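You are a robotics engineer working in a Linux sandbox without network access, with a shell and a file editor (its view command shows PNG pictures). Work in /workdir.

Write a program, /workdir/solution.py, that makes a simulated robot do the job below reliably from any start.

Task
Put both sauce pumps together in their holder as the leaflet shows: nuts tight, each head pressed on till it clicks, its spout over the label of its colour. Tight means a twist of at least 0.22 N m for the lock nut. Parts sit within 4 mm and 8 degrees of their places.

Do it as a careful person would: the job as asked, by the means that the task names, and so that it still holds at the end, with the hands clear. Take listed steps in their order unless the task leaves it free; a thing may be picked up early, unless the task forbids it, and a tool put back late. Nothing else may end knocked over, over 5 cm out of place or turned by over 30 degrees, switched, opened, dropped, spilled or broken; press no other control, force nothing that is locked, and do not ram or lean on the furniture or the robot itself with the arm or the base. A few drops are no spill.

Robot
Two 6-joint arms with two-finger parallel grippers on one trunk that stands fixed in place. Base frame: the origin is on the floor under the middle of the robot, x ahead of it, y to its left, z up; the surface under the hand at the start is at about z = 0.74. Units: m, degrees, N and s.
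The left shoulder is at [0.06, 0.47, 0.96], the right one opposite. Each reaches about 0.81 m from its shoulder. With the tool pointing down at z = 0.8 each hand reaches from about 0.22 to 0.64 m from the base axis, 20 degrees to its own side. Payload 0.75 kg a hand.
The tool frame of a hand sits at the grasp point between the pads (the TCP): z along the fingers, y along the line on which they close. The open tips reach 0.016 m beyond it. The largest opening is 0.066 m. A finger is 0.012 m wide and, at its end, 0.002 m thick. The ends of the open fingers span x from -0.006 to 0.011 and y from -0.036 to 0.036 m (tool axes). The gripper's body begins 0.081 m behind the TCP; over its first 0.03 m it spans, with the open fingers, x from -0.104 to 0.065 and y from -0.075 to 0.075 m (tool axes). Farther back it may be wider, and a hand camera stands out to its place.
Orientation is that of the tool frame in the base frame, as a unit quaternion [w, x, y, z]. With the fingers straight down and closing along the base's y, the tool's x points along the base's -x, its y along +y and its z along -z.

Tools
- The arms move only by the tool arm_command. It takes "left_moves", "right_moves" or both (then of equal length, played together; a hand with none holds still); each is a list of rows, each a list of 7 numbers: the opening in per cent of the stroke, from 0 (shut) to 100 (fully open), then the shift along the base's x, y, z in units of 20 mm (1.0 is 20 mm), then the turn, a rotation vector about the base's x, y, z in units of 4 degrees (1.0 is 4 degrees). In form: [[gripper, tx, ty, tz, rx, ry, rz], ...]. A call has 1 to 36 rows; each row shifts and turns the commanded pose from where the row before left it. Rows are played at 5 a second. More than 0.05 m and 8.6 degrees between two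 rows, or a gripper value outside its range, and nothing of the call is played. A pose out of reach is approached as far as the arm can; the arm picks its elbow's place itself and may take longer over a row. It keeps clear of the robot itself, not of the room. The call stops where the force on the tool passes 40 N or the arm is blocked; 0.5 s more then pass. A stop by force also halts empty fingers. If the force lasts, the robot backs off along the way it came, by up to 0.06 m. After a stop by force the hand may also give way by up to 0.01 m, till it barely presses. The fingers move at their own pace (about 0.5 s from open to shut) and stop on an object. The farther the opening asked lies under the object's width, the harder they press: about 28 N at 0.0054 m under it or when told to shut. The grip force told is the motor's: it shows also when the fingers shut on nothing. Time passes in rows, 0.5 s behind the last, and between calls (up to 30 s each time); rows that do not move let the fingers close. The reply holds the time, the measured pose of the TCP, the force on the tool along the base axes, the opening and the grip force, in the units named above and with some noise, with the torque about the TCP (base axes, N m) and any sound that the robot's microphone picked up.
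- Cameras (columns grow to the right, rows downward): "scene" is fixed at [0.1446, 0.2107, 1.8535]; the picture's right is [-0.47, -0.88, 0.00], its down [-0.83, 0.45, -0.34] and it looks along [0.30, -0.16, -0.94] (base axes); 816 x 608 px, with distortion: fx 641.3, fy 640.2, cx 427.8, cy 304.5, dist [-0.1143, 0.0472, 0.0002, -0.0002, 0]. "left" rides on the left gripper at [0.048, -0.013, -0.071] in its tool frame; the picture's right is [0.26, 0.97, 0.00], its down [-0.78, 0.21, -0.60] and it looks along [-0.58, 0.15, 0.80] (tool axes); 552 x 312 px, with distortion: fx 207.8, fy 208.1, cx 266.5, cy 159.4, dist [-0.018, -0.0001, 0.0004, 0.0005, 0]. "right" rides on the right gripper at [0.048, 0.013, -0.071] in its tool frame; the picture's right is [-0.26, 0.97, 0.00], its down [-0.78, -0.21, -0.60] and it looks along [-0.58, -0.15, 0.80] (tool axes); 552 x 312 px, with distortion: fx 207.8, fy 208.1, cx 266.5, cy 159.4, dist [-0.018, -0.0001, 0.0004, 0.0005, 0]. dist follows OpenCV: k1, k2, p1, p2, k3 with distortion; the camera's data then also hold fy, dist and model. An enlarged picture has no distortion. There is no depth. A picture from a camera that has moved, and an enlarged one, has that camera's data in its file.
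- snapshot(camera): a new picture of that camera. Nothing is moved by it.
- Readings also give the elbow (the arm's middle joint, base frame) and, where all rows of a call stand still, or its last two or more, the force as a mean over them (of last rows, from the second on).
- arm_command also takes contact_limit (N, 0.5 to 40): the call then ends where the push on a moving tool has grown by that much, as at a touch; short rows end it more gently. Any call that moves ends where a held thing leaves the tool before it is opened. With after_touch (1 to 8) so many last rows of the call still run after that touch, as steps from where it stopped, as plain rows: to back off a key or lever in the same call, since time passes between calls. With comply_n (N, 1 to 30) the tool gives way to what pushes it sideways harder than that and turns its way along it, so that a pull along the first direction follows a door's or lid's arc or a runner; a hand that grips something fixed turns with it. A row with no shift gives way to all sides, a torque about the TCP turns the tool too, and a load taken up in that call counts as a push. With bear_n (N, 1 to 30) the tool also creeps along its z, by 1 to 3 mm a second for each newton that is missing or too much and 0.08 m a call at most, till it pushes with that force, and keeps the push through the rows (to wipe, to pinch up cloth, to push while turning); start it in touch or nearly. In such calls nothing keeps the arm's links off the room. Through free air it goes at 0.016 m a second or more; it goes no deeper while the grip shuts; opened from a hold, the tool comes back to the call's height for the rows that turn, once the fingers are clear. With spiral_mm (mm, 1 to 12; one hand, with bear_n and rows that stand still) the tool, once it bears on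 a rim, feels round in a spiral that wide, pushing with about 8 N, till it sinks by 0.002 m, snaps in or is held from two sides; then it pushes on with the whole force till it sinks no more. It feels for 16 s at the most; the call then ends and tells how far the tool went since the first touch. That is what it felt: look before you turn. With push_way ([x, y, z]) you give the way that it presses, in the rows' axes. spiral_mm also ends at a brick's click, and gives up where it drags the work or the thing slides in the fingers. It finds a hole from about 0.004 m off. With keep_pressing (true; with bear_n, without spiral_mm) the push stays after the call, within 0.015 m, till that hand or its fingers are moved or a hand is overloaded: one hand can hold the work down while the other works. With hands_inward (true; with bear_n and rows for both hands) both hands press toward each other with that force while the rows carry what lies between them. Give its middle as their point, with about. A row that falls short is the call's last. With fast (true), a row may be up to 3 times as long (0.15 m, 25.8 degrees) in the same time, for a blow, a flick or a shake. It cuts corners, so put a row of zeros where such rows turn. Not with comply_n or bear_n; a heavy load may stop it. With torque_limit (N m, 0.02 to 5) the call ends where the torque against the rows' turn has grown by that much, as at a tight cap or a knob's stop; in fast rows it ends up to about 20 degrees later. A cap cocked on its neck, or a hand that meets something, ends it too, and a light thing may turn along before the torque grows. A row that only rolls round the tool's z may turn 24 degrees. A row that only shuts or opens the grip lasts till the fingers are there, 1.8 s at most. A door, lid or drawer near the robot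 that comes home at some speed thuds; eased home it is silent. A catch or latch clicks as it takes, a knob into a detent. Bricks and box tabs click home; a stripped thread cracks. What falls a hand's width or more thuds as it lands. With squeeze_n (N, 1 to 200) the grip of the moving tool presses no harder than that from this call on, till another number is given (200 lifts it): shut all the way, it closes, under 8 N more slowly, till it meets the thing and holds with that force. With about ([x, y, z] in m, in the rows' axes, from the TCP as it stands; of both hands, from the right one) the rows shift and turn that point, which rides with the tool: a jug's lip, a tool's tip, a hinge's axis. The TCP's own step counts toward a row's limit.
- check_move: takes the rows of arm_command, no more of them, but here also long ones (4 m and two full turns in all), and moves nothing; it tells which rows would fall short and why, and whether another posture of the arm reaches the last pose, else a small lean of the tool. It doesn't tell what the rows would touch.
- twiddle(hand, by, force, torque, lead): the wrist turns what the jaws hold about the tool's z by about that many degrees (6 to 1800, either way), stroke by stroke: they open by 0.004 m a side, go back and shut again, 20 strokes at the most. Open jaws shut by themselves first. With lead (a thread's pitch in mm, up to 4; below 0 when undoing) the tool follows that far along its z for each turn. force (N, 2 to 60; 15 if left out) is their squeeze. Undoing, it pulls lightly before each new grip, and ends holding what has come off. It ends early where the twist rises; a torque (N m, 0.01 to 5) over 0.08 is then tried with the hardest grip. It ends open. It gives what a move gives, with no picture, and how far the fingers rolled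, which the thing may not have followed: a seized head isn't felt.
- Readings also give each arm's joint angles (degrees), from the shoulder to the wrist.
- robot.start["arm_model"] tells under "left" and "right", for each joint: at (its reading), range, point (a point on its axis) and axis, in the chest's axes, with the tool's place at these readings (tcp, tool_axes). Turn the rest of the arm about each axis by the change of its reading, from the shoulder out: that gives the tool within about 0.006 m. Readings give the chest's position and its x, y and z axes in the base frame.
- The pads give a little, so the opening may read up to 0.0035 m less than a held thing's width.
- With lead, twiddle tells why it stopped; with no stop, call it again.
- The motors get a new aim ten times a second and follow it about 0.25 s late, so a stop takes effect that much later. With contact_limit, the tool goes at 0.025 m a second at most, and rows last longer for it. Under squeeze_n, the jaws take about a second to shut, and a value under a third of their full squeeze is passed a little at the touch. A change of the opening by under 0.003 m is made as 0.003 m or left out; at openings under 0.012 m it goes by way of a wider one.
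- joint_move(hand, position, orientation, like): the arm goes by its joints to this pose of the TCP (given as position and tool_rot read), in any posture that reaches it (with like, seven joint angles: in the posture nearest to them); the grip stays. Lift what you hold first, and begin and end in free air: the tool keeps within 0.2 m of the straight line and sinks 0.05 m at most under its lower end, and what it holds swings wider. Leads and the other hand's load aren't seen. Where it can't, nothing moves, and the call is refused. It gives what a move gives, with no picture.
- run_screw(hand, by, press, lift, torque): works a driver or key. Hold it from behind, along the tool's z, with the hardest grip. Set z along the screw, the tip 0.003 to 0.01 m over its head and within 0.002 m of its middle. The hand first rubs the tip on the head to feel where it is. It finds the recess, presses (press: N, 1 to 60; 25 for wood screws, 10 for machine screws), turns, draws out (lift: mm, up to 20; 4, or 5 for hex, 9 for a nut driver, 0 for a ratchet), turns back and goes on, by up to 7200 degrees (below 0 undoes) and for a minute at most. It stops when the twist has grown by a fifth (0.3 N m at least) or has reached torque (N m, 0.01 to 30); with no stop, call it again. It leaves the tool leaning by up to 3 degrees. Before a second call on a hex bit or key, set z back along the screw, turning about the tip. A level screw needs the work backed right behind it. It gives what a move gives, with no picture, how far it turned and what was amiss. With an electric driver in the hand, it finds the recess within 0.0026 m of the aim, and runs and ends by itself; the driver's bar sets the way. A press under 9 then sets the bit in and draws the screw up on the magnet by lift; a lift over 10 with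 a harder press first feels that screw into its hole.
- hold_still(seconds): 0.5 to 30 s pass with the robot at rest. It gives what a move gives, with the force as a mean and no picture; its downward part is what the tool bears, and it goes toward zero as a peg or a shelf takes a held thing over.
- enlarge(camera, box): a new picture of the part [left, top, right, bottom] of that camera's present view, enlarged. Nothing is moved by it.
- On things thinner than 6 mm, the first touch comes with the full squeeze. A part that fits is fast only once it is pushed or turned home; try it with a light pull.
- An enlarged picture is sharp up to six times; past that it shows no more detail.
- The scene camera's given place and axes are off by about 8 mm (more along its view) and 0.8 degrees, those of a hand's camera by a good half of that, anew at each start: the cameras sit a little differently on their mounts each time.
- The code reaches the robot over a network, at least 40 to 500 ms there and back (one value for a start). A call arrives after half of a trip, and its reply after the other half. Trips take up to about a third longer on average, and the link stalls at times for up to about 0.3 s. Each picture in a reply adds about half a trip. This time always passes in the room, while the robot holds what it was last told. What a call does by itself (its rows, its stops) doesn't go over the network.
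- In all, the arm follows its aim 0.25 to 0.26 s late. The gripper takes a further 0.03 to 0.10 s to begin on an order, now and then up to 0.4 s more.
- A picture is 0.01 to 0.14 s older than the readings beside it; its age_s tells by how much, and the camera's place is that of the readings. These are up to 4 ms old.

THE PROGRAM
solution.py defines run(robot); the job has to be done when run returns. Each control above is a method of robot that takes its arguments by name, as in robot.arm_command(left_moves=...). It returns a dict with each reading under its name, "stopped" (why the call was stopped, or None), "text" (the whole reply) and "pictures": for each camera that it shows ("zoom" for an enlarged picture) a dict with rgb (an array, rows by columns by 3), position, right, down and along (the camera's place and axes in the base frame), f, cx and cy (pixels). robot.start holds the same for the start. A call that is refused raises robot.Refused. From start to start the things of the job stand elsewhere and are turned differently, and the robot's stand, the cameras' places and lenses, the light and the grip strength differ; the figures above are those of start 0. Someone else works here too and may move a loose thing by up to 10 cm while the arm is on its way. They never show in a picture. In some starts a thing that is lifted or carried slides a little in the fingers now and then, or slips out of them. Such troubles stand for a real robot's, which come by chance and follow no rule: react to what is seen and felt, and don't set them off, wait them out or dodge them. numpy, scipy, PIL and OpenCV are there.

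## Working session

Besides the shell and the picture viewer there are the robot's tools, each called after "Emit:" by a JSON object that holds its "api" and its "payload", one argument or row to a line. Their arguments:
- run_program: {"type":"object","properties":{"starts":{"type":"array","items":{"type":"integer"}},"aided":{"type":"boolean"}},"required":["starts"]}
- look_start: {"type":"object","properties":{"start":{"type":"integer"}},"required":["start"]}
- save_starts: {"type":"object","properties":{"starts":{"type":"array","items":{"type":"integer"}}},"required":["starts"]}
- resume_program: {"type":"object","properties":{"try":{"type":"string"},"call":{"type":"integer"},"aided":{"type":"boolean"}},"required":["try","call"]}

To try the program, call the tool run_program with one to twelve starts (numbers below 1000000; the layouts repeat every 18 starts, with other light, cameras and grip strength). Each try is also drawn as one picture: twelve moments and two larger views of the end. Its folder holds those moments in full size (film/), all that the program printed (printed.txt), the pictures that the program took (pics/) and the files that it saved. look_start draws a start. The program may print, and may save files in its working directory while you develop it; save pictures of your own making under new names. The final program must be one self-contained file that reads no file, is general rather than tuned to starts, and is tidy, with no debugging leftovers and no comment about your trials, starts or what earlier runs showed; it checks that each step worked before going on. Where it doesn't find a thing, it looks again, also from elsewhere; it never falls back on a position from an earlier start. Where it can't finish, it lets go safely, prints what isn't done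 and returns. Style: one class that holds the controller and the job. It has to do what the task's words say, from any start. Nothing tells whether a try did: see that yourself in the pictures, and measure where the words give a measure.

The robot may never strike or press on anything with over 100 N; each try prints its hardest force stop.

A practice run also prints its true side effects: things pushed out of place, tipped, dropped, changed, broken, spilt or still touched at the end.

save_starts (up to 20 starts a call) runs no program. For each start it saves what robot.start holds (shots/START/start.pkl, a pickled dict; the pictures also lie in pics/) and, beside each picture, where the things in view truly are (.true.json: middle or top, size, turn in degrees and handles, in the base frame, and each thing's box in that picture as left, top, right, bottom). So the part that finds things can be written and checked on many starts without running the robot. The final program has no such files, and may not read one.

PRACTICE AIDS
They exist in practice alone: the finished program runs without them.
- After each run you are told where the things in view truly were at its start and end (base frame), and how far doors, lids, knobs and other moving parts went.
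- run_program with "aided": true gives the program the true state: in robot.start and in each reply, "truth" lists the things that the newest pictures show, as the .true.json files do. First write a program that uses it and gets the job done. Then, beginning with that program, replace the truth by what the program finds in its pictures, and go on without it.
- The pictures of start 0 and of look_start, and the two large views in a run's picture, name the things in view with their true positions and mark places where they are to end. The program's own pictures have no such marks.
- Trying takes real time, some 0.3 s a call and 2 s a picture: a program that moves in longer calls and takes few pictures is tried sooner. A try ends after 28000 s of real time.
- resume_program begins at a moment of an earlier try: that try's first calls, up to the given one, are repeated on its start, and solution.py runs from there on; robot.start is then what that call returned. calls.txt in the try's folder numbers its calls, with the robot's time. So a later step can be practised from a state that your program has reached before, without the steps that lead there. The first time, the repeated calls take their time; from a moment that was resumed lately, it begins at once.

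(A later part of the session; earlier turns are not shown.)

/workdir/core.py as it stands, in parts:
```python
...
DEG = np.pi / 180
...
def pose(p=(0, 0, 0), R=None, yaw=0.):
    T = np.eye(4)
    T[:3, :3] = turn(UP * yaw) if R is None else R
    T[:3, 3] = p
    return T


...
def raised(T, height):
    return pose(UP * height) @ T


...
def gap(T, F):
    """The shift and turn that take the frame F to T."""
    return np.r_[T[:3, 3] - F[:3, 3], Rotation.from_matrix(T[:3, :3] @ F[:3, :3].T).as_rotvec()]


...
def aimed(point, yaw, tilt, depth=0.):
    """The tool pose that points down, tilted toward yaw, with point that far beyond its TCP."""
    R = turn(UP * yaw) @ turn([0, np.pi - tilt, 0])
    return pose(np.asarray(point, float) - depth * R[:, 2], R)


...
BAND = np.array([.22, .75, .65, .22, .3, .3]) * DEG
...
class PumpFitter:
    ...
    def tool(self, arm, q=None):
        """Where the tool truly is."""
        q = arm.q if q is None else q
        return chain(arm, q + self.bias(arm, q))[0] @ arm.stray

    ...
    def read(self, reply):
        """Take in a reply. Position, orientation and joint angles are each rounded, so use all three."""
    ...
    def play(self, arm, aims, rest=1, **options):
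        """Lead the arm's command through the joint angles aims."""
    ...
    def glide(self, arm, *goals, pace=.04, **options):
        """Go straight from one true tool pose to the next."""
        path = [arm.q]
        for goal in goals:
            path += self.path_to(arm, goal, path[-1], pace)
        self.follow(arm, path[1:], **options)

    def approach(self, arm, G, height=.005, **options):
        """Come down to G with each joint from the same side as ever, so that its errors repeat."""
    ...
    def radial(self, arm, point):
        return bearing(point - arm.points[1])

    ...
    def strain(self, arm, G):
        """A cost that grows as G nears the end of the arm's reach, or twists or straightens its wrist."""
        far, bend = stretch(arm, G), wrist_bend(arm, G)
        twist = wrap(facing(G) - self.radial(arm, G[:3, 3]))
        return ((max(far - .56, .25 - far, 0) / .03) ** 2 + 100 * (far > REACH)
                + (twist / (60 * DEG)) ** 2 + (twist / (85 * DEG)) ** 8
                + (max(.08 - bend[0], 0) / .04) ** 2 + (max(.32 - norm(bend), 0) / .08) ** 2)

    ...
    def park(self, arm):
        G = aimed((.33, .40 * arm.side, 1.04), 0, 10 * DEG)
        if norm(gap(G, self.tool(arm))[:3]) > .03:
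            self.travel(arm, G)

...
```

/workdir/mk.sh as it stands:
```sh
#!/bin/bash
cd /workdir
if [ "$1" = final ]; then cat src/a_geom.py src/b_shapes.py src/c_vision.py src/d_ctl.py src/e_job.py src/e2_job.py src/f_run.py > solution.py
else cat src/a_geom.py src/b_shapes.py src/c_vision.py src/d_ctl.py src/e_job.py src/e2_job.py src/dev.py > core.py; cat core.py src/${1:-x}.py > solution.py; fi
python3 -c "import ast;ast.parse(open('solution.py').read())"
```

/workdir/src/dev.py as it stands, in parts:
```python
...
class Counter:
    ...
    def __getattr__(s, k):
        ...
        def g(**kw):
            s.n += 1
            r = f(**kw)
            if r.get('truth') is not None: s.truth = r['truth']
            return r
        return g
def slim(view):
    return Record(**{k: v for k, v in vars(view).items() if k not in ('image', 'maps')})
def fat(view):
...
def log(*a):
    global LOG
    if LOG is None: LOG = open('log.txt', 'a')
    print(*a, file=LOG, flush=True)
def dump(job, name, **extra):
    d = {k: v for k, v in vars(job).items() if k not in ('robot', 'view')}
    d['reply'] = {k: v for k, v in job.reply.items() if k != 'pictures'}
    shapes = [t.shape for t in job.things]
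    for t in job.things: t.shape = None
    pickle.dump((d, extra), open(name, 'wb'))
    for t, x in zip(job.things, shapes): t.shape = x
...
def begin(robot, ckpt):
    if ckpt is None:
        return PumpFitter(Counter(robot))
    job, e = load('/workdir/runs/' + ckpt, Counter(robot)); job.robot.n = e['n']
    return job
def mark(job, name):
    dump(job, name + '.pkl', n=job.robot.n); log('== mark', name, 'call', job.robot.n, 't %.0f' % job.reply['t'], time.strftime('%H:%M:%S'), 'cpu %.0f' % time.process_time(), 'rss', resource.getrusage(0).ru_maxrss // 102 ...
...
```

```bash
cd /workdir && grep -n "mark" runs/027_start180/log.txt; sed -n '/== mark plunger_/,$p' runs/027_start180/log.txt | cut -c1-210 | grep -v "^   text" | tail -n +28 | head -150
```

```text
22:== mark found call 40 t 66 01:53:57 cpu 17 rss 269
50:== mark jar_red call 87 t 178 01:55:50 cpu 21 rss 269
74:== mark jar_yellow call 111 t 231 01:56:48 cpu 22 rss 269
105:== mark cover_red call 144 t 302 01:58:19 cpu 24 rss 269
127:== mark cover_yellow call 169 t 355 01:59:22 cpu 26 rss 269
159:== mark barrel_yellow call 204 t 431 02:01:10 cpu 28 rss 269
184:== mark barrel_red call 228 t 479 02:02:14 cpu 30 rss 269
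197:== mark ball_yellow call 302 t 629 02:04:41 cpu 33 rss 269
210:== mark ball_red call 373 t 770 02:06:49 cpu 36 rss 269
231:== mark spring_yellow call 398 t 827 02:08:10 cpu 38 rss 269
278:== mark spring_red call 440 t 918 02:10:27 cpu 42 rss 269
306:== mark plunger_yellow call 467 t 976 02:12:04 cpu 45 rss 269
334:== mark plunger_red call 496 t 1038 02:13:40 cpu 47 rss 269
394:== mark nut_yellow call 603 t 1385 02:27:45 cpu 52 rss 269
451:== mark nut_red call 702 t 1703 02:41:28 cpu 56 rss 269
479:== mark collar_yellow call 730 t 1769 02:43:06 cpu 58 rss 269
507:== mark collar_red call 758 t 1834 02:44:46 cpu 60 rss 269
586:== mark end call 874 t 2089 02:57:32 cpu 65 rss 269
  seated True [-0.07  0.04 -0.31 -0.19  0.21 -0.  ]
== mark plunger_red call 496 t 1038 02:13:40 cpu 47 rss 269
  hold cost 0.8 tilt 30
   look 499 r nut 0.91 n59 s1.8 [ 0.8  2.  -0.   0.1 -0.   0. ] T[0 82 -0 y-90 t0 z0.745]
      colour 0.89
   look 501 r nut 0.88 n59 s1.2 [-0.   0.2  0.   0.  -0.   0. ] T[0 82 -0 y-90 t0 z0.745]
      colour 0.64
  shut 0.0502 31.9 [-1.1   0.39 -0.41 -0.11  0.12  0.34]
   look 506 r nut 0.96 n42 s1.1 [-1.3  0.2  0.3 -0.6  0.8 -0. ] T[-2 82 -39 y-90 t0 z0.745]
   look 509 r nut 1.00 n41 s0.2 [-0.1 -0.   0.1 -0.   0.   0. ] T[49 -381 -196 y-90 t0 z0.745]
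   look 509 r barrel 0.74 n77 s1.3 [-0.6 -0.9  0.1  0.2  0.1  0.1] T[-2 4 -1 y-79 t0 z0.768]
   look 509 r plunger none  T[-2 4 -1 y-40 t0 z0.856]
   look 510 l barrel 0.93 n79 s0.5 [ 0.2  0.1  0.  -0.  -0.  -0. ] T[-2 4 -1 y-79 t0 z0.768]
   look 510 l plunger 0.98 n14 s0.6 [ 0.1 -0.1 -0.   0.1  0.1 -0. ] T[-2 4 -1 y-40 t0 z0.856]
   look 510 l nut 0.98 n37 s2.9 [-0.4 -1.1  1.3  0.4 -0.1  0. ] T[49 -381 -197 y-90 t0 z0.745]
  off [-0.56 -0.98 -3.57 -0.24  0.34  0.1 ] change [ 1.14 -0.79 -0.43 -0.15  0.04 -0.14]
   look 516 l barrel 0.93 n79 s0.9 [-0.1 -0.  -0.  -0.1  0.   0. ] T[-2 4 -0 y-79 t0 z0.768]
   look 516 l plunger none  T[-3 4 -0 y-40 t0 z0.856]
   look 516 l nut 0.95 n38 s1.2 [ 0.7 -0.3  0.2  0.2 -0.2 -0. ] T[47 -381 -184 y-90 t0 z0.745]
  enter 9 [ -0.03  -0.37  -7.37   0.36  -0.28 -79.87] [-0.2, 0.7, 0.1]
  enter 25 [  0.74  -2.   -20.64   0.3    0.02 -80.3 ] [-2.2, -3.3, -1.3]
  enter 57 [ -1.1   -0.43 -49.35   0.6   -0.04 -80.08] [-2.7, -4.4, -1.3]
   look 521 l plunger none  T[-3 4 -0 y-36 t0 z0.856]
   look 521 l nut 0.90 n60 s1.0 [ 0.9 -0.2  0.1 -0.2 -0.1 -0.2] T[46 -382 -139 y-90 t0 z0.745]
   look 522 r plunger 1.00 n15 s0.7 [-0.5  0.2  0.  -0.2 -0.3  0.1] T[-3 4 -0 y-36 t0 z0.856]
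   look 522 r nut 0.98 n56 s1.2 [ 0.1  0.3  0.   0.1 -0.1 -0. ] T[47 -382 -139 y-90 t0 z0.745]
  seated True [ 0.08 -0.11  0.25 -0.12  0.11  0.  ]
  tighten left 25.0 -104.39828775116825 5.601712248831747
   look 525 l cover 1.00 n23 s1.0 [ 0.   0.8 -0.  -0.  -0.   1.4] T[-3 4 -1 y1 t0 z0.853]
   look 525 l nut 0.97 n56 s0.9 [-0.3  0.2 -0.3 -0.1  0.   0. ] T[47 -383 -139 y-90 t0 z0.745]
   stroke 0 110 False 0.0509 [0.0, -0.11, -0.03] T[47 -383 -139 y-90 t0 z0.745]
   stroke 1 110 False 0.0498 [-0.2, -0.28, 0.08] T[47 -383 -138 y-90 t0 z0.745]
   stroke 2 110 False 0.0509 [-0.12, -0.3, 0.07] T[47 -383 -137 y-90 t0 z0.745]
   look 541 l cover 0.97 n26 s1.0 [-0.2 -0.3 -0.  -0.1 -0.  -1.1] T[-2 4 -1 y1 t0 z0.853]
   look 541 l nut 0.94 n56 s0.5 [-0.  -0.1 -0.1 -0.1 -0.   0. ] T[47 -383 -136 y-90 t0 z0.745]
   stroke 3 111 False 0.0509 [-0.01, -0.2, -0.06] T[47 -383 -136 y-90 t0 z0.745]
   stroke 4 111 False 0.0498 [-0.08, -0.32, 0.1] T[47 -383 -135 y-90 t0 z0.745]
   stroke 5 111 False 0.0509 [-0.19, -0.31, 0.08] T[47 -383 -134 y-90 t0 z0.745]
   look 554 l cover 0.96 n30 s0.4 [ 0.2 -0.3  0.  -0.   0.  -0.2] T[-1 3 -1 y0 t0 z0.853]
   look 554 l nut 0.95 n51 s0.6 [-0.1 -0.1 -0.1 -0.1 -0.   0. ] T[47 -383 -133 y-90 t0 z0.745]
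   stroke 6 110 False 0.0509 [-0.05, -0.29, 0.04] T[47 -383 -133 y-90 t0 z0.745]
   stroke 7 111 False 0.0498 [-0.02, -0.21, 0.05] T[47 -383 -132 y-90 t0 z0.745]
   stroke 8 110 False 0.0509 [-0.17, -0.27, 0.1] T[47 -383 -131 y-90 t0 z0.745]
   look 567 l cover 0.96 n30 s0.7 [ 0.4 -0.4 -0.  -0.   0.   0.5] T[-0 4 -1 y1 t0 z0.853]
   look 567 l nut 0.97 n51 s0.5 [-0.  -0.1 -0.  -0.  -0.   0. ] T[47 -382 -130 y-90 t0 z0.745]
   stroke 9 109 False 0.0509 [-0.01, -0.18, 0.26] T[47 -382 -130 y-90 t0 z0.745]
   stroke 10 109 False 0.0509 [-0.09, -0.28, 0.44] T[47 -382 -130 y-90 t0 z0.745]
STOP 578 stopped in row 13 (left hand): the torque grew by the amount asked; the commanded pose is now the measured one [] 0.0509 0.0661
   stroke 11 34 True 0.0509 [-0.08, -0.04, -0.06] T[47 -382 -130 y-90 t0 z0.745]
   look 580 l cover 0.93 n43 s2.0 [ 1.   1.2  0.1  0.1 -0.1 -1.4] T[-2 5 -1 y0 t0 z0.853]
   look 580 l nut 0.99 n56 s2.4 [ 0.3  0.4 -0.3  0.   0.6  0. ] T[45 -384 -130 y-90 t0 z0.745]
   stroke 12 110 False 0.0505 [-0.13, -0.17, 0.25] T[45 -384 -130 y-90 t0 z0.745]
   stroke 13 109 False 0.0502 [-0.07, -0.21, 0.36] T[45 -384 -130 y-90 t0 z0.745]
STOP 594 stopped in row 4 (left hand): the torque grew by the amount asked; the commanded pose is now the measured one [] 0.049 0.0661
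   stroke 14 1 True 0.049 [-0.19, -0.1, 0.04] T[45 -384 -130 y-90 t0 z0.745]
   look 596 l cover 1.00 n36 s1.5 [ 0.1  1.1  0.  -0.1 -0.1 -1.3] T[-3 3 -1 y1 t0 z0.853]
   look 596 l nut 0.93 n53 s1.1 [ 0.2  0.  -0.2 -0.2 -0.2 -0. ] T[46 -385 -130 y-90 t0 z0.745]
STOP 600 stopped in row 6 (left hand): the torque grew by the amount asked; the commanded pose is now the measured one [] 0.0494 0.0661
   stroke 15 1 True 0.0494 [-0.04, -0.04, 0.07] T[46 -385 -130 y-90 t0 z0.745]
   look 602 l cover 0.99 n35 s0.7 [ 0.1 -0.1  0.  -0.  -0.  -0.8] T[-3 4 -1 y0 t0 z0.853]
   look 602 l nut 0.92 n53 s1.2 [ 0.2  0.  -0.2 -0.3 -0.  -0. ] T[45 -384 -130 y-90 t0 z0.745]
== mark nut_yellow call 603 t 1385 02:27:45 cpu 52 rss 269
  hold cost 0.3 tilt 25
   look 606 r nut 0.87 n59 s1.4 [ 0.4  1.6 -0.   0.1  0.   0. ] T[-1 4 -0 y-90 t0 z0.745]
      colour 0.89
   look 608 r nut 0.89 n58 s1.1 [ 0.   0.2  0.   0.  -0.   0. ] T[-1 4 -0 y-90 t0 z0.745]
      colour 0.56
  shut 0.0502 31.9 [ 1.08  0.44  1.02  0.22 -0.16  0.07]
   look 614 r nut 0.93 n42 s1.6 [ 1.1  0.6  1.3 -0.2  0.7  0. ] T[-1 4 -0 y-90 t1 z0.784]
   look 617 r nut 0.98 n42 s0.4 [ 0.1 -0.   0.1 -0.1 -0.1  0. ] T[-2 4 -1 y-87 t1 z0.945]
   look 617 r barrel 0.72 n77 s1.4 [ 0.5 -0.9  0.2  0.1  0.   0.1] T[-1 5 -1 y-69 t0 z0.768]
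   look 617 r plunger none  T[-1 4 -1 y-57 t0 z0.856]
   look 618 l barrel 0.92 n80 s0.5 [ 0.1  0.2  0.  -0.   0.   0. ] T[-1 5 -1 y-69 t0 z0.768]
   look 618 l plunger 0.94 n18 s0.7 [-0.1 -0.1  0.   0.1 -0.1  0. ] T[-1 4 -1 y-57 t0 z0.856]
   look 618 l nut 0.94 n37 s2.8 [-0.5 -1.1  1.4  0.4 -0.2  0. ] T[-1 5 -2 y-87 t1 z0.945]
  off [-0.18 -0.69  0.58 -0.04  0.06 -0.07] change [ 1.47 -0.54 -0.32 -0.03  0.19  0.32]
   look 624 l barrel 0.88 n80 s0.7 [-0.  -0.   0.  -0.1  0.   0. ] T[-2 5 -1 y-69 t0 z0.768]
   look 624 l plunger none  T[-1 4 -0 y-57 t0 z0.856]
   look 624 l nut 0.96 n37 s0.9 [ 0.3 -0.4  0.2 -0.   0.1 -0. ] T[-2 4 -1 y-87 t1 z0.925]
  enter 9 [  1.    -0.51  -8.48  -0.16   0.38 -79.95] [0.7, 1.3, -0.3]
  enter 25 [  1.    -1.24 -25.02  -0.27   0.14 -79.93] [-1.7, -0.7, -1.4]
  enter 57 [  0.88   0.22 -52.18   0.57   0.37 -79.96] [-3.0, -2.5, 0.6]
   look 629 l plunger none  T[1 5 -0 y-44 t0 z0.856]
   look 629 l nut 0.89 n59 s1.7 [ 1.4 -1.2  0.3 -0.1 -0.   0.2] T[-2 5 -1 y-80 t0 z0.883]
   look 630 r plunger 1.00 n14 s0.2 [-0.   0.1  0.  -0.1  0.  -0. ] T[-1 6 -0 y-44 t0 z0.856]
   look 630 r nut 0.98 n57 s1.0 [ 0.1  0.2 -0.   0.1 -0.1  0. ] T[-2 5 -1 y-80 t0 z0.883]
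  seated True [-0.06 -0.15  0.29 -0.1   0.07  0.  ]
  tighten right 25.0 -3.1647093045861316 106.83529069541387
   look 633 r cover 0.95 n30 s1.4 [-0.4  0.3 -0.1  0.1 -0.   1.9] T[-1 4 -1 y0 t0 z0.853]
   look 633 r nut 0.93 n58 s1.7 [-0.   0.3 -0.1 -0.4 -0.1  0. ] T[-1 4 -1 y-80 t0 z0.883]
   stroke 0 111 False 0.0509 [0.09, 0.04, -0.03] T[-0 5 -1 y169 t1 z0.882]
   stroke 1 110 False 0.0509 [0.2, -0.05, 0.04] T[-0 5 -0 y59 t2 z0.882]
   stroke 2 110 False 0.0502 [0.28, -0.03, 0.06] T[-0 5 -0 y-49 t1 z0.880]
   look 650 r cover 0.99 n41 s2.0 [ 0.7 -0.8  0.   0.  -0.  -2.2] T[-1 5 -1 y-0 t0 z0.853]
   look 650 r nut 0.97 n53 s1.2 [ 0.4 -0.1 -0.2  0.1 -0.  -0. ] T[-1 5 -0 y-49 t0 z0.880]
   stroke 3 111 False 0.0509 [0.2, -0.12, 0.07] T[-1 5 -0 y-159 t1 z0.879]
   stroke 4 110 False 0.0509 [0.39, -0.04, 0.06] T[-1 6 -0 y92 t1 z0.879]
   stroke 5 110 False 0.0498 [0.25, -0.09, 0.05] T[-0 7 -0 y-18 t2 z0.878]
   look 663 r cover 0.99 n44 s1.1 [ 0.9 -0.5  0.   0.   0.  -0.8] T[-1 5 -1 y0 t0 z0.853]
   look 663 r nut 0.96 n54 s1.1 [ 0.3 -0.1 -0.1  0.1 -0.1  0. ] T[-2 5 -0 y-17 t0 z0.878]
   stroke 6 111 False 0.0509 [0.19, -0.03, 0.04] T[-1 6 -0 y-126 t2 z0.877]
   stroke 7 110 False 0.0505 [0.08, 0.06, -0.01] T[-1 5 1 y126 t2 z0.876]
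   stroke 8 110 False 0.0502 [0.04, -0.11, -0.04] T[-2 6 1 y12 t2 z0.875]
   look 676 r cover 0.97 n45 s0.7 [ 0.3 -0.6  0.   0.  -0.   0.4] T[-2 4 -1 y0 t0 z0.853]
   look 676 r nut 0.95 n54 s0.7 [ 0.2 -0.  -0.1  0.1 -0.   0. ] T[-2 4 -0 y13 t0 z0.875]
   stroke 9 109 False 0.0509 [0.27, -0.05, 0.26] T[-2 6 1 y-88 t1 z0.874]
   stroke 10 108 False 0.0498 [0.17, 0.0, 0.25] T[-1 7 0 y-91 t1 z0.874]
   stroke 11 108 False 0.0498 [0.16, 0.02, 0.34] T[-1 7 1 y-94 t2 z0.874]
   look 689 r cover 0.96 n48 s0.8 [ 0.8 -0.6  0.  -0.   0.  -0.2] T[-1 5 -1 y0 t0 z0.853]
   look 689 r nut 0.94 n54 s0.9 [ 0.2 -0.  -0.3  0.  -0.1  0. ] T[-2 5 -1 y-93 t0 z0.874]
STOP 693 stopped in row 15 (right hand): the torque grew by the amount asked; the commanded pose is now the measured one [] 0.0661 0.0486
   stroke 12 35 True 0.0498 [0.06, -0.17, -0.06] T[-1 9 0 y-94 t1 z0.874]
   look 695 r cover 0.99 n50 s2.6 [ 0.4  2.5  0.1 -0.1 -0.1  1.8] T[-0 6 -2 y0 t0 z0.853]
   look 695 r nut 0.97 n58 s1.4 [-0.1  0.4 -0.3 -0.1 -0.1 -0. ] T[-0 6 -1 y-95 t0 z0.874]
STOP 699 stopped in row 16 (right hand): the torque grew by the amount asked; the commanded pose is now the measured one [] 0.0661 0.0494
   stroke 13 14 True 0.0502 [0.17, -0.11, 0.06] T[-2 3 0 y-99 t1 z0.874]
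   look 701 r cover 0.99 n35 s1.9 [-0.8 -0.5 -0.   0.  -0.  -2.3] T[-1 4 -1 y0 t0 z0.853]
   look 701 r nut 0.97 n51 s1.1 [ 0.2  0.3 -0.2  0.1  0.1 -0. ] T[-2 3 -1 y-98 t0 z0.874]
== mark nut_red call 702 t 1703 02:41:28 cpu 56 rss 269
  hold cost 0.9 tilt 30
   look 704 r collar 0.95 n58 s0.9 [ 0.4 -0.4  0.   0.  -0.   0. ] T[-2 4 -0 y-90 t0 z0.745]
      colour 0.89
   look 706 r collar 0.94 n57 s0.8 [-0.  -0.1  0.   0.  -0.   0. ] T[-2 4 -0 y-90 t0 z0.745]
      colour 0.89
  shut 0.0205 31.8 [ 0.61 -0.17 -0.3  -0.03 -0.07 -0.06]
   look 714 r collar 0.86 n38 s0.7 [ 0.3 -0.2  0.5  0.1 -0.5  0. ] T[-1 4 -1 y-90 t0 z0.781]
   look 717 r collar 0.95 n36 s1.5 [-0.1 -0.1  0.2 -0.8  0.5  0. ] T[-3 4 -1 y-50 t2 z0.964]
   look 717 r nut 0.95 n37 s1.7 [-1.4  0.5 -0.3 -0.4  0.   0.3] T[-15 -116 -1 y-98 t0 z0.874]
   look 717 r plunger 1.00 n32 s0.6 [-0.4 -0.1  0.   0.2 -0.2  0. ] T[-3 4 -0 y-45 t0 z0.856]
   look 718 l nut 0.94 n59 s1.5 [ 0.2 -0.5  0.1  0.2 -0.1 -0. ] T[-15 -116 -1 y-98 t0 z0.874]
   look 718 l plunger 0.94 n32 s1.3 [ 0.   0.3 -0.6 -0.3  0.2  0. ] T[-3 4 0 y-45 t0 z0.856]
   look 718 l collar 0.95 n21 s0.8 [ 0.1 -0.  -0.  -0.1 -0.3  0. ] T[-3 4 -2 y-50 t2 z0.964]
  off [-0.42 -0.29 -1.34 -0.07 -0.2  -0.05] change [-1.23  0.68 -0.8   0.85 -0.23  0.23]
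   look 724 l nut 0.93 n56 s1.1 [ 0.1 -0.1 -0.   0.1 -0.  -0. ] T[-15 -116 -1 y-98 t0 z0.874]
   look 724 l plunger 0.93 n20 s1.9 [ 0.1  0.1 -0.1 -0.   0.  -0. ] T[-3 4 0 y-46 t1 z0.856]
   look 724 l collar 1.00 n22 s0.9 [ 0.1 -0.4  0.4 -0.3 -0.5 -0. ] T[-3 4 -2 y-49 t1 z0.950]
  enter 9 [  1.89  -0.79  -4.22   0.35  -0.59 -39.94] [0.7, 0.4, -0.9]
  enter 25 [ -0.31  -1.14 -20.8    0.35   0.12 -40.17] [0.1, 0.2, -1.0]
  enter 52 [ -0.44  -0.54 -45.41   0.83  -0.15 -39.85] [-3.1, -4.6, -1.6]
   look 729 l nut 0.90 n57 s1.0 [ 0.1 -0.3 -0.2 -0.1 -0.  -0. ] T[-15 -115 -1 y-98 t0 z0.874]
   look 729 l plunger none  T[-4 5 -0 y-47 t0 z0.856]
   look 729 l collar 0.93 n51 s0.8 [ 0.2  0.4  0.5 -0.3 -0.2 -0. ] T[-4 5 -0 y-49 t0 z0.899]
   look 730 r nut 0.93 n38 s0.5 [-0.2  0.1  0.   0.1  0.   0. ] T[-15 -115 -1 y-98 t0 z0.874]
   look 730 r plunger 0.97 n28 s1.5 [-0.1  0.2 -0.   0.5 -0.3  0. ] T[-4 4 -0 y-47 t0 z0.856]
   look 730 r collar 0.95 n49 s1.2 [-0.2  0.2  0.1  0.3 -0.1 -0. ] T[-4 5 -1 y-49 t0 z0.899]
  seated True [ 0.38 -0.05  0.42 -0.09  0.16 -0.  ]
== mark collar_yellow call 730 t 1769 02:43:06 cpu 58 rss 269
  hold cost 0.4 tilt 25
   look 732 r collar 0.98 n57 s0.8 [ 0.8  0.   0.  -0.  -0.  -0. ] T[-1 4 0 y-90 t0 z0.745]
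      colour 0.89
```

```bash
cd /workdir && sed -n '/== mark collar_red/,$p' runs/027_start180/log.txt | cut -c1-200 | grep -v "^   text" | head -70; echo; grep -h "stroke\|STOP\|tighten\|TROUBLE" runs/027_start193/log.txt | sed -n '/tighten/,$p' | cut -c1-170 | head -60
```

```text
== mark collar_red call 758 t 1834 02:44:46 cpu 60 rss 269
  hold cost 2.4 tilt 30
   look 760 r yellow head 0.92 n105 s1.5 [ 0.4  1.2  0.1  0.1 -0.1 -0.1] 
      colour 0.92
   look 762 r yellow head 0.91 n113 s1.1 [-0.2  0.3  0.   0.  -0.1 -0.2] 
      colour 0.93
  shut 0.0365 31.8 [-1.34  0.14 -0.91 -0.06  0.41  0.13]
   look 767 r yellow head 0.90 n87 s0.9 [-1.3  0.2 -0.2  0.1  0.2 -0.3] 
   look 771 r yellow head 0.89 n87 s0.3 [0.  0.1 0.1 0.2 0.1 0. ] 
   look 771 r nut 0.97 n49 s1.3 [-0.5  1.  -0.1 -0.2 -0.1  0.1] T[-15 -117 -1 y-97 t0 z0.874]
   look 771 r plunger 1.00 n12 s0.3 [-0.1 -0.1  0.   0.1 -0.1  0. ] T[-3 4 -0 y-47 t0 z0.856]
   look 772 l nut 0.95 n54 s0.8 [ 0.4 -0.1  0.1  0.1  0.1 -0.1] T[-16 -117 -1 y-97 t0 z0.874]
   look 772 l plunger 0.99 n19 s0.7 [-0.   0.2 -0.1 -0.3  0.2  0. ] T[-3 4 -0 y-47 t0 z0.856]
   look 772 l yellow head 0.84 n67 s2.4 [-1.  -0.2  0.6  0.1  0.6  0.5] 
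  off [-1.46  1.33 -1.66 -0.02 -0.12  0.18] change [-0.19  1.92 -0.34 -0.16 -0.63 -0.27]
   look 777 r yellow head 0.89 n88 s0.7 [ 0.1  0.1  0.   0.  -0.2 -0.2] 
   look 777 r nut 0.95 n41 s0.9 [-0.1 -0.   0.  -0.1 -0.1  0. ] T[-15 -117 -1 y-97 t0 z0.874]
   look 777 r plunger 1.00 n14 s0.4 [-0. -0. -0.  0.  0. -0.] T[-3 4 -0 y-47 t0 z0.856]
   look 778 l nut 0.97 n53 s0.9 [ 0.1 -0.1 -0.   0.   0.  -0. ] T[-15 -117 -1 y-97 t0 z0.874]
   look 778 l plunger 0.90 n22 s0.7 [-0.   0.1 -0.1  0.  -0.   0. ] T[-3 4 0 y-47 t0 z0.856]
   look 778 l yellow head 0.86 n70 s2.2 [-0.7 -0.  -0.1  0.   0.3  0.4] 
  off [-0.19  0.11 -0.44 -0.02 -0.06 -0.19] change [-0.14 -0.02 -0.12 -0.02 -0.14  0.02]
   look 782 l nut 0.97 n55 s1.3 [ 0.1 -0.1 -0.   0.   0.  -0. ] T[-15 -117 -1 y-97 t0 z0.874]
   look 782 l plunger 0.96 n21 s0.7 [-0.  0. -0.  0. -0.  0.] T[-3 4 0 y-47 t0 z0.856]
   look 782 l yellow head 0.84 n70 s1.4 [-0.5  0.4  0.4  0.4  0.3  0.3] 
  enter 9 [  2.16  -3.44   2.28   0.35  -0.75 129.86] [-3.1, -4.4, -1.2]
TROUBLE the yellow head caught on the plunger
   look 785 r yellow head 0.90 n88 s1.3 [ 0.3 -0.1 -0.1 -0.2 -0.5 -0.5] 
   look 785 r nut 0.94 n33 s0.5 [-0.4  0.3 -0.  -0.1 -0.1  0. ] T[-14 -117 -1 y-97 t0 z0.874]
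   look 785 r plunger 0.97 n28 s0.8 [-0.2 -0.1  0.3  0.3  0.   0. ] T[-2 4 -0 y-47 t0 z0.856]
   look 786 l nut 0.97 n54 s1.0 [ 0.4  0.  -0.   0.   0.  -0.1] T[-15 -117 -1 y-97 t0 z0.874]
   look 786 l plunger 0.95 n26 s0.7 [ 0.  -0.  -0.2 -0.3  0.1  0. ] T[-3 4 -0 y-47 t0 z0.856]
   look 786 l yellow head 0.84 n71 s1.6 [-0.5 -0.1 -0.1  0.   0.3  0.3] 
  off [ 0.01  0.86  1.19  0.28 -0.13  0.04] change [-0.34  0.42  0.25  0.26  0.23  0.41]
   look 792 l nut 0.96 n52 s1.0 [ 0.2 -0.1 -0.1  0.1  0.  -0. ] T[-15 -117 -1 y-97 t0 z0.874]
   look 792 l plunger 0.98 n12 s1.0 [ 0.1  0.1 -0.   0.  -0.  -0. ] T[-2 4 -0 y-47 t0 z0.856]
   look 792 l yellow head 0.88 n65 s1.3 [-0.6  0.1  0.3  0.6  0.5  0.5] 
  enter 9 [ -1.11   0.17  -4.47   0.76  -1.   130.85] [-0.8, -1.1, -1.1]
  enter 11 [ -0.02   2.54  -4.34  -0.49  -1.09 130.14] [1.9, 4.2, 5.0]
   look 796 l nut 0.96 n52 s0.7 [ 0.3 -0.1 -0.2  0.   0.  -0. ] T[-15 -116 -1 y-97 t0 z0.874]
   look 796 l plunger none  T[-2 4 -0 y-47 t0 z0.856]
      moved yellow head (0.89, 4.2)
   look 796 l yellow head 0.90 n125 s1.8 [ 0.1 -0.5  5.5  2.1 -2.7  6.2] 
   look 797 r nut none  T[-15 -116 -1 y-97 t0 z0.874]
   look 797 r plunger none  T[-2 4 -0 y-47 t0 z0.856]
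   look 797 r yellow head 0.86 n98 s1.3 [-0.1  1.1  0.7 -0.4 -0.2  0.3] 
  seated True [ 0.47 -0.29  6.08 -2.47 -2.03  6.02]
   look 799 r yellow head 0.87 n110 s2.5 [ 0.1  0.4  1.6  0.4 -0.9 -7. ] 
   press 6 [1.9, 4.1, 7.8] [-0.1, 0.01, -0.01] [-0.29 -0.74 -0.37] 
   press 12 [1.4, 1.3, 13.0] [0.08, -0.14, 0.02] [-2.59 -3.66 -1.36] 
   press 17 [1.7, 4.3, 18.2] [0.03, -0.11, 0.01] [-4.38 -5.71 -1.95] 
   press 21 [2.9, 5.2, 22.0] [0.13, -0.1, 0.01] [-5.55 -7.43 -2.03] 
   press 25 [2.3, 5.0, 28.4] [0.14, -0.25, -0.02] [-5.94 -8.7  -2.37] 
   press 29 [3.7, 5.8, 31.8] [0.2, -0.16, 0.01] [-6.24 -9.15 -2.56] 
STOP 813 stopped in row 5 (right hand): the force on the tool passed its limit at 45 N (the readings are from after the stop); the commanded pose is now the measured one [] 0.0661 0.0
   press 33 [2.2, 2.8, 1.2] [-0.05, 0.07, 0.02] [-8.44 -7.82 -1.27] 
TROUBLE the yellow head did not click
   look 823 l holder 0.89 n149 s1.4 [-0.   0.3 -0.1 -0.  -0.   0.7] T[-1 5 -1 y1 t0 z0.740]
   look 825 r yellow head 0.89 n106 s2.5 [-0.7  0.1  0.8  4.6 -2.1  0.6] 
   press 6 [1.9, 1.2, 7.9] [0.1, -0.05, -0.01] [-1.19 -2.32 -0.29] 
   press 12 [2.4, 3.1, 13.4] [0.07, -0.09, 0.01] [-2.71 -5.29 -0.87] 
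   press 17 [3.5, 5.9, 18.6] [0.06, -0.1, -0.03] [-3.53 -6.57 -1.22] 
   press 21 [3.1, 5.0, 23.1] [0.13, -0.15, -0.01] [-3.48 -7.78 -1.37] 
   press 25 [7.1, 10.5, 28.4] [0.15, -0.15, -0.02] [-3.54 -9.11 -1.52] 
   press 29 [9.1, 11.7, 33.1] [0.19, -0.21, -0.06] [ -3.62 -10.7   -1.67] 
STOP 839 stopped in row 4 (right hand): the force on the tool passed its limit at 44 N (the readings are from after the stop); the commanded pose is now the measured one [] 0.0661 0.0
   press 33 [2.1, 1.9, 0.9] [-0.07, 0.05, -0.02] [ -3.19 -11.13  -0.76] 
TROUBLE the yellow head did not click
   look 849 r holder 0.88 n152 s1.2 [ 0.4  0.1 -0.   0.1 -0.   0.1] T[-2 4 -1 y1 t0 z0.740]
   look 851 r yellow head 0.88 n104 s2.1 [-0.9 -0.5  1.2  3.8  0.1 -0.4] 

  tighten left 25.0 -104.75534957194107 5.244650428058929
   stroke 0 111 False 0.0508 [-0.05, -0.17, 0.06] T[7 -383 -139 y-90 t0 z0.745]
   stroke 1 110 False 0.05 [-0.15, -0.11, 0.03] T[7 -383 -138 y-90 t0 z0.745]
   stroke 2 110 False 0.0511 [-0.02, -0.13, -0.03] T[7 -383 -137 y-90 t0 z0.745]
   stroke 3 110 False 0.0508 [-0.08, -0.26, 0.03] T[8 -382 -136 y-90 t0 z0.745]
   stroke 4 110 False 0.05 [0.06, -0.11, -0.02] T[8 -382 -135 y-90 t0 z0.745]
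   stroke 5 111 False 0.0511 [-0.1, -0.18, 0.08] T[8 -382 -134 y-90 t0 z0.745]
   stroke 6 111 False 0.0508 [-0.03, -0.04, -0.04] T[7 -381 -133 y-90 t0 z0.745]
   stroke 7 111 False 0.05 [0.06, -0.11, -0.02] T[7 -381 -132 y-90 t0 z0.745]
   stroke 8 110 False 0.0508 [-0.13, -0.24, 0.03] T[7 -381 -131 y-90 t0 z0.745]
   stroke 9 110 False 0.0511 [0.14, -0.07, 0.26] T[8 -380 -130 y-90 t0 z0.745]
STOP 450 stopped in row 25 (left hand): the held thing left the tool; the commanded pose is now the measured one [] 0.0461 0.0659
   stroke 10 110 False 0.0511 [-0.12, -0.18, 0.12] T[8 -380 -130 y-90 t0 z0.745]
STOP 456 stopped in row 24 (left hand): the held thing left the tool; the commanded pose is now the measured one [] 0.0475 0.0659
   stroke 11 110 False 0.0515 [0.04, 0.02, -0.04] T[8 -380 -130 y-90 t0 z0.745]
STOP 464 stopped in row 29 (left hand): the held thing left the tool; the commanded pose is now the measured one [] 0.0 0.0659
   stroke 12 113 False 0.0508 [-0.05, 0.0, -0.13] T[7 -381 -129 y-90 t0 z0.745]
STOP 471 stopped in row 29 (left hand): the held thing left the tool; the commanded pose is now the measured one [] 0.0 0.0659
   stroke 13 113 False 0.0504 [0.13, -0.03, -0.17] T[7 -381 -130 y-90 t0 z0.745]
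STOP 478 stopped in row 4 (left hand): the torque grew by the amount asked; the commanded pose is now the measured one [] 0.05 0.0659
   stroke 14 2 True 0.0504 [-0.12, 0.01, -0.07] T[7 -381 -130 y-90 t0 z0.745]
STOP 485 stopped in row 14 (left hand): the held thing left the tool; the commanded pose is now the measured one [] 0.0 0.0659
   stroke 15 112 False 0.05 [-0.18, -0.14, -0.04] T[5 -384 -130 y-90 t0 z0.745]
STOP 492 stopped in row 28 (left hand): the held thing left the tool; the commanded pose is now the measured one [] 0.0 0.0659
   stroke 16 113 False 0.0504 [-0.02, 0.08, -0.15] T[5 -384 -130 y-90 t0 z0.745]
STOP 499 stopped in row 29 (left hand): the held thing left the tool; the commanded pose is now the measured one [] 0.0 0.0659
   stroke 17 113 False 0.0504 [0.06, 0.1, -0.19] T[5 -384 -130 y-90 t0 z0.745]
STOP 507 stopped in row 32 (left hand): the held thing left the tool; the commanded pose is now the measured one [] 0.0 0.0659
   stroke 18 113 False 0.0504 [0.16, 0.15, -0.21] T[5 -384 -129 y-90 t0 z0.745]
STOP 514 stopped in row 29 (left hand): the held thing left the tool; the commanded pose is now the measured one [] 0.0 0.0659
   stroke 19 112 False 0.0504 [0.14, 0.04, -0.19] T[5 -384 -130 y-90 t0 z0.745]
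STOP 521 stopped in row 29 (left hand): the held thing left the tool; the commanded pose is now the measured one [] 0.0 0.0659
   stroke 20 113 False 0.05 [0.01, -0.1, -0.18] T[5 -384 -130 y-90 t0 z0.745]
STOP 529 stopped in row 6 (left hand): the torque grew by the amount asked; the commanded pose is now the measured one [] 0.0497 0.0659
   stroke 21 4 True 0.05 [-0.13, -0.1, -0.01] T[7 -385 -129 y-90 t0 z0.745]
STOP 535 stopped in row 3 (left hand): the torque grew by the amount asked; the commanded pose is now the measured one [] 0.0493 0.0659
   stroke 22 0 True 0.0493 [0.1, 0.2, 0.07] T[4 -386 -129 y-90 t0 z0.745]
  tighten right 25.0 -9.50402516988709 100.4959748301129
   stroke 0 110 False 0.0511 [0.11, -0.07, 0.04] T[-2 6 1 y-130 t2 z0.882]
   stroke 1 110 False 0.0504 [0.06, 0.02, -0.04] T[-2 5 0 y121 t2 z0.881]
   stroke 2 110 False 0.0508 [0.21, -0.1, 0.06] T[-3 5 0 y10 t1 z0.880]
   stroke 3 110 False 0.0511 [0.29, -0.13, 0.05] T[-3 6 0 y-100 t2 z0.880]
   stroke 4 111 False 0.0504 [0.27, -0.1, 0.08] T[-4 5 0 y152 t1 z0.879]
   stroke 5 111 False 0.0508 [0.27, -0.07, 0.04] T[-3 5 0 y41 t1 z0.878]
   stroke 6 110 False 0.0511 [0.31, -0.12, 0.03] T[-4 6 0 y-69 t1 z0.877]
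   stroke 7 110 False 0.0504 [0.14, 0.06, -0.03] T[-4 6 -0 y-178 t1 z0.876]
   stroke 8 111 False 0.0508 [0.22, -0.02, 0.06] T[-4 6 -0 y72 t1 z0.875]
   stroke 9 109 False 0.0511 [0.26, -0.04, 0.16] T[-5 6 -0 y-28 t0 z0.874]
   stroke 10 110 False 0.0508 [0.11, 0.06, 0.15] T[-5 6 0 y-32 t0 z0.874]
   stroke 11 109 False 0.0504 [0.01, 0.01, 0.13] T[-5 6 0 y-33 t1 z0.874]
STOP 626 stopped in row 16 (right hand): the force on the tool passed its limit at 40 N (the readings are from after the stop); the commanded pose is now the measured one
   stroke 12 34 False 0.0497 [-0.02, -0.25, -0.25] T[-1 9 1 y-32 t2 z0.874]
STOP 631 stopped in row 16 (right hand): the torque grew by the amount asked; the commanded pose is now the measured one [] 0.0659 0.0508
   stroke 13 48 True 0.0493 [-0.03, 0.18, 0.05] T[-5 5 1 y-39 t2 z0.874]
STOP 637 stopped in row 6 (right hand): the torque grew by the amount asked; the commanded pose is now the measured one [] 0.0659 0.0497
   stroke 14 2 True 0.0497 [-0.12, 0.04, -0.02] T[-5 4 0 y-39 t1 z0.874]
TROUBLE the yellow head did not click
STOP 757 stopped in row 5 (right hand): the force on the tool passed its limit at 40 N (the readings are from after the stop); the commanded pose is now the measured one 
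TROUBLE the yellow head did not click
STOP 783 stopped in row 5 (right hand): the force on the tool passed its limit at 43 N (the readings are from after the stop); the commanded pose is now the measured one 
```

```bash
cd /workdir && grep -n -B3 -A25 "snap" runs/026_start0/log.txt | cut -c1-220 | head -90
```

```text
29-t: 1421.9
30-F 20 [408.72  78.68 948.96] [([0.374, 0.065, 0.961], -64.0, 2, 0.944), ([0.404, 0.079, 0.906], -49.0, 2, 0.856)] [-0.15, 0.09, 0.02] [-1.4, -3.1, 18.3] None []
31-t: 1423.8
32:F 25 [410.17  80.89 943.82] [([0.374, 0.067, 0.959], -65.0, 3, 0.942), ([0.405, 0.079, 0.906], -50.0, 3, 0.856)] [-0.09, 0.09, -0.01] [-3.0, -5.3, 23.4] None ['heard: snap']
33-t: 1425.6
34-F 30 [411.7   83.71 942.84] [([0.375, 0.069, 0.96], -66.0, 5, 0.942), ([0.405, 0.08, 0.907], -50.0, 4, 0.856)] [-0.05, 0.08, 0.01] [-3.2, -7.3, 28.4] None []
35-t: 1427.4
36-   look 578 left red head 0.43 [0. 0. 0. 0. 0. 0.] n69 s1.4
37-up [([0.37, 0.062, 0.958], -68.0, 2, 0.943), ([0.403, 0.076, 0.906], -52.0, 1, 0.856)] [0.23, -0.12, 0.07] [3.9, 4.9, 22.7] None []
38-   look 582 left red head 0.93 [ 3.52  0.3  -3.08  1.47 -3.38 -0.06] n90 s4.0
39-end [([0.373, 0.059, 0.955], -60.0, 5, 0.936), ([0.404, 0.077, 0.906], -44.0, 0, 0.856)] [-0.12, 0.02, 0.02] [0.8, 1.2, -0.7] None []
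```

```bash
cd /workdir && ls runs/027_start180 | head -40; sed -n '778,784p' runs/027_start180/calls.txt | cut -c1-400; wc runs/027_start180/calls.txt; cat runs/027_start180/printed.txt | tail -5; grep -n "  off\|  enter" runs/027_start*/log.txt | awk -F: '{print substr($1,15,3), $3}' | cut -c1-100 | sed -n '1,60p'
```

```text
ball_red.pkl
ball_yellow.pkl
barrel_red.pkl
barrel_yellow.pkl
calls.txt
collar_red.pkl
collar_yellow.pkl
cover_red.pkl
cover_yellow.pkl
end.pkl
film
film.png
found.pkl
jar_red.pkl
jar_yellow.pkl
log.txt
nut_red.pkl
nut_yellow.pkl
o
pics
plunger_red.pkl
plunger_yellow.pkl
printed.txt
solution.py
spring_red.pkl
spring_yellow.pkl
778 1880.5 s enlarge
779 1884.1 s arm_command
780 1887.7 s arm_command
781 1891.3 s arm_command
782 1891.4 s enlarge
783 1893.9 s arm_command
784 1896.2 s arm_command
  874  3496 20227 runs/027_start180/calls.txt
Stopped because the yellow head did not click. Not done: head of the red pump, head of the yellow pump.
180   off [-0.08  1.2  -1.17  0.16  0.12  0.16] change [ 0.07  0.34  0.11 -0.04 -0.37 -0.  ]
180   enter 9 [ -0.54   2.37 -11.86   0.37   0.77 -89.78] [-1.7, 2.6, -1.0]
180   enter 25 [ -0.14   1.95 -27.87   0.09   0.19 -89.87] [-2.3, 2.5, -2.0]
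180   enter 83 [  0.82  -0.31 -80.11  -0.18  -0.91 -90.13] [0.8, -1.8, -2.0]
180   off [ 0.84 -1.06  1.48 -0.14 -0.1   0.11] change [ 0.6  -0.93 -0.12 -0.29  0.14 -0.23]
180   enter 9 [ -1.76  -0.1   -9.21   0.67   0.36 -90.34] [-2.3, 2.7, -2.0]
180   enter 25 [ -0.36   1.49 -25.05  -0.09   0.21 -89.95] [-1.9, 1.2, -1.7]
180   enter 83 [  0.04   2.47 -82.17  -0.05  -0.05 -90.1 ] [-0.6, 0.0, -1.7]
180   off [-0.62 -0.11 -0.58  0.14 -0.02 -0.02] change [ 0.16  0.17  0.04 -0.16 -0.08 -0.36]
180   enter 9 [  0.63  -2.01  -1.83  -0.    -0.84 -90.28] [-2.3, 2.9, -0.9]
180   off [-0.57  0.81  0.3  -0.04  0.08 -0.04] change [ 0.21 -0.06 -0.1  -0.01 -0.01 -0.28]
180   enter 9 [  0.63  -0.37  -7.72  -0.    -0.17 -89.91] [-0.6, 1.2, -0.9]
180   enter 11 [  1.66  -1.52  -7.8   -0.28  -0.7  -89.97] [0.7, -1.0, 0.9]
180   off [ 0.88 -0.32  1.22  0.01  0.01  0.21] change [-0.22  0.31  0.04 -0.07  0.06 -0.34]
180   enter 9 [ -0.73   0.15  -8.52   0.01  -0.19 -90.09] [-0.9, 1.7, -2.1]
180   enter 11 [  0.6   -0.86  -8.41   0.03  -0.25 -90.16] [-0.6, -1.2, -0.8]
180   off [-0.28  0.65  0.18  0.11  0.05  0.  ] change [-0.29 -0.99 -0.02 -0.24  0.12  0.16]
180   enter 9 [  1.37  -2.06  -0.66  -0.37   0.13 -69.69] [2.7, 4.3, 2.4]
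180   off [-1.4   1.31  3.57  0.25  0.12  0.11] change [ 0.36  1.38 -0.04  0.6   0.22  0.16]
180   enter 9 [ -1.07   0.02  -6.59  -0.21  -0.3  -69.74] [-2.1, -3.8, -2.2]
180   enter 25 [  0.08  -0.27 -24.36  -0.03  -0.29 -69.85] [-0.1, 1.2, -1.9]
180   enter 111 [  -0.05   -0.31 -106.39    0.61   -0.03  -69.96] [1.4, 1.9, -0.8]
180   off [-0.07 -0.62 -1.43 -0.   -0.13  0.21] change [-0.04 -0.26  0.07 -0.14  0.17  0.19]
180   enter 9 [  0.62   0.46  -7.1    0.4    2.63 -60.17] [0.1, 0.0, -2.0]
180   enter 25 [ -0.36   0.2  -22.66   0.08   0.02 -60.13] [-0.4, -0.7, -2.8]
180   enter 111 [   0.47   -3.34 -107.46   -0.01   -0.25  -60.29] [-0.5, 0.6, -2.4]
180   off [-1.29  0.38 -1.14 -0.03 -0.03  0.02] change [-0.15 -0.8   0.03 -0.    0.    0.04]
180   off [-0.56 -0.04 -2.34 -0.12  0.14 -0.03] change [ 0.11  1.11  0.13 -0.    0.   -0.01]
180   off [ 2.58 -0.61  3.1   0.35 -0.28  0.05] change [-0.24 -0.47 -0.12  2.21 -0.14  0.01]
180   enter 6 [ -0.62  -0.92  -8.31  -0.45   0.8  -79.95] [-2.3, -4.1, -1.1]
180   enter 25 [ -0.82   0.27 -25.21  -0.04   0.05 -79.92] [-1.9, -3.4, -1.3]
180   enter 28 [ -0.39  -1.18 -32.63  -0.34  -0.27 -80.1 ] [2.2, 2.6, -0.6]
180   off [ 1.23  0.57  0.96  0.16 -0.18 -0.22] change [ 4.29  6.24 -1.73  6.87 -0.3  -0.08]
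180   off [ 0.32  0.87  0.6   0.28 -0.04  0.25] change [-0.1  -0.06  1.21  4.08 -3.56  0.03]
180   enter 6 [  5.44   6.02  -1.1   -0.17   0.58 -58.66] [-1.4, -1.1, 4.2]
180   off [-0.42  0.67  1.68  0.23 -0.19  0.16] change [ 2.63  1.63  8.45  4.51 -4.33  0.39]
180   off [-0.02 -0.36  0.6  -0.14 -0.25  0.29] change [ 0.04 -0.63 -1.44 -2.56  0.88  0.04]
180   enter 6 [  5.7   -5.67  -5.1    1.4    1.03 -57.7 ] [-1.8, -1.2, -2.3]
180   enter 25 [  3.99  -1.1  -21.66   0.51  -0.28 -60.27] [2.4, 1.8, 1.7]
180   enter 28 [  2.33  -2.34 -28.87  -0.02  -0.3  -60.53] [-0.1, -0.6, -1.2]
180   off [-0.1   0.38 -0.02  0.2  -0.1  -0.01] change [-1.29 -2.35  0.34 -0.09  0.14  0.45]
180   off [ 0.4   0.34  0.5   0.07 -0.37 -0.04] change [ 0.27  0.2  -0.18  0.08  0.03  0.03]
180   enter 9 [ -0.37  -0.44  -7.22   0.12  -0.03 -39.89] [-1.6, -1.7, -3.2]
180   enter 25 [ -0.53   0.06 -18.94   0.45  -0.13 -39.83] [-3.0, -4.9, -0.6]
180   enter 36 [ -0.63  -0.38 -32.16   0.64  -0.1  -39.87] [-0.6, -1.2, -1.3]
180   off [ 0.5   2.42  0.76  0.24  0.04 -0.16] change [ 5.    1.57 -0.19  0.07  0.25  1.93]
180   off [ 0.88  0.46  0.86  0.2  -0.07  0.15] change [ 0.12  0.07 -0.15  0.24  0.05  0.01]
180   enter 9 [ -0.5   -0.24  -8.1    0.48  -0.5  -50.17] [-0.8, -0.1, -1.8]
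180   enter 25 [ -0.38  -0.46 -22.57   0.18  -0.09 -50.24] [-1.5, -1.8, -1.0]
180   enter 36 [ -0.5   -1.25 -34.72   0.01  -0.03 -50.1 ] [-0.2, -0.5, -1.1]
180   off [-0.56 -0.98 -3.57 -0.24  0.34  0.1 ] change [ 1.14 -0.79 -0.43 -0.15  0.04 -0.14]
180   enter 9 [ -0.03  -0.37  -7.37   0.36  -0.28 -79.87] [-0.2, 0.7, 0.1]
180   enter 25 [  0.74  -2.   -20.64   0.3    0.02 -80.3 ] [-2.2, -3.3, -1.3]
180   enter 57 [ -1.1   -0.43 -49.35   0.6   -0.04 -80.08] [-2.7, -4.4, -1.3]
180   off [-0.18 -0.69  0.58 -0.04  0.06 -0.07] change [ 1.47 -0.54 -0.32 -0.03  0.19  0.32]
180   enter 9 [  1.    -0.51  -8.48  -0.16   0.38 -79.95] [0.7, 1.3, -0.3]
180   enter 25 [  1.    -1.24 -25.02  -0.27   0.14 -79.93] [-1.7, -0.7, -1.4]
180   enter 57 [  0.88   0.22 -52.18   0.57   0.37 -79.96] [-3.0, -2.5, 0.6]
180   off [-0.42 -0.29 -1.34 -0.07 -0.2  -0.05] change [-1.23  0.68 -0.8   0.85 -0.23  0.23]
180   enter 9 [  1.89  -0.79  -4.22   0.35  -0.59 -39.94] [0.7, 0.4, -0.9]
```

```bash
cd /workdir && for d in runs/00* runs/01*; do echo -n "$d: "; ls $d | grep -v "film\|pics\|calls.txt\|printed\|solution.py\|^o$" | tr '\n' ' '; wc -l < $d/calls.txt; done 2>/dev/null | cut -c1-150; ls old | head -50
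```

```text
runs/001_start0: 8
runs/004_start0: 11
runs/005_start0: 73
runs/006_start0: data.pkl log.txt 48
runs/007_start0: cams.pkl data.pkl log.txt 397
runs/007_start7: cams.pkl data.pkl log.txt 397
runs/008_start0: data.pkl log.txt 24
runs/009_start0: log.txt 21
runs/010_start0: fr.pkl log.txt 96
runs/011_start0: log.txt survey.pkl 84
runs/012_start0: log.txt 61
runs/012_start21: log.txt 61
runs/013_start21: log.txt survey.pkl 66
runs/014_start21: fr.pkl 52
runs/015_start21: log.txt 93
runs/016_start21: log.txt 81
runs/017_start0: close.pkl log.txt survey.pkl 86
runs/018_start0: cover0.pkl cover1.pkl jar0.pkl jar1.pkl log.txt survey.pkl 182
runs/019_start0: barrel0.pkl barrel1.pkl cover0.pkl cover1.pkl log.txt 245
cal1.py
cal2.py
cal3.py
fing.py
fing2.py
fr1.py
fr2.py
kin.py
lib0.py
shapes.py
src_0130
vis.py
```

```bash
cd /workdir && cp -r src old/src_0310 && python3 - <<'E'
s=open('src/dev.py').read()
s=s.replace("""            if r.get('truth') is not None: s.truth = r['truth']
""","""            if r.get('truth') is not None: s.truth = r['truth']
            if k != 'enlarge':
                with open('calls.pkl', 'ab') as out:
                    pickle.dump((s.n, k, kw, {a: b for a, b in r.items() if a not in ('pictures', 'truth', 'arm_model')}, [x.name for x in traceback.extract_stack()[-8:-1]]), out)
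""")
open('src/dev.py','w').write(s)
E
cat > src/fr.py <<'E'
def run(robot):
    job = begin(robot, None); pickle.dump({k: v for k, v in robot.start.items() if k != 'pictures'}, open('start.pkl', 'wb'))
    mark(job, 'begin')
    rng = np.random.default_rng(int(abs(robot.start['right_position'][0] * 1e4 + robot.start['left_position'][1] * 1e5)))
    for arm in job.arms:
        job.park(arm)
    for arm, n in ((job.right, 7), (job.left, 2)):
        for _ in range(n):
            while True:
                P = np.array([rng.uniform(.32, .56), -arm.side * rng.uniform(-.35, .1), rng.uniform(.94, .99)])
                G = aimed(P, job.radial(arm, P) + rng.uniform(-35, 35) * DEG, rng.uniform(20, 35) * DEG)
                if job.strain(arm, raised(G, .02)) < 1.5: break
            job.glide(arm, raised(G, .018))
            for k in range(4):
                H = pose(rng.normal(0, .0015, 3)) @ G
                job.approach(arm, H, trust=.7)
                log('approach', gap(job.tool(arm), H) * S)
            for k in range(2):
                H = raised(job.tool(arm), -.012)
                job.glide(arm, H, pace=.015, trust=0)
                log('descend', gap(job.tool(arm), H) * S)
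            job.glide(arm, raised(G, .01))
            for k in range(8):
                q = arm.q + arm.lag; d = rng.normal(0, 1, 6) * BAND * rng.choice([.5, 1, 2])
                job.play(arm, [q + d * s for s in (.3, .7, 1)], rest=rng.choice([0, 3]))
                if k % 4 == 3: job.read(job.robot.hold_still(seconds=1))
        job.park(arm)
    mark(job, 'end')
E
./mk.sh fr
```

```text
(no output)
```

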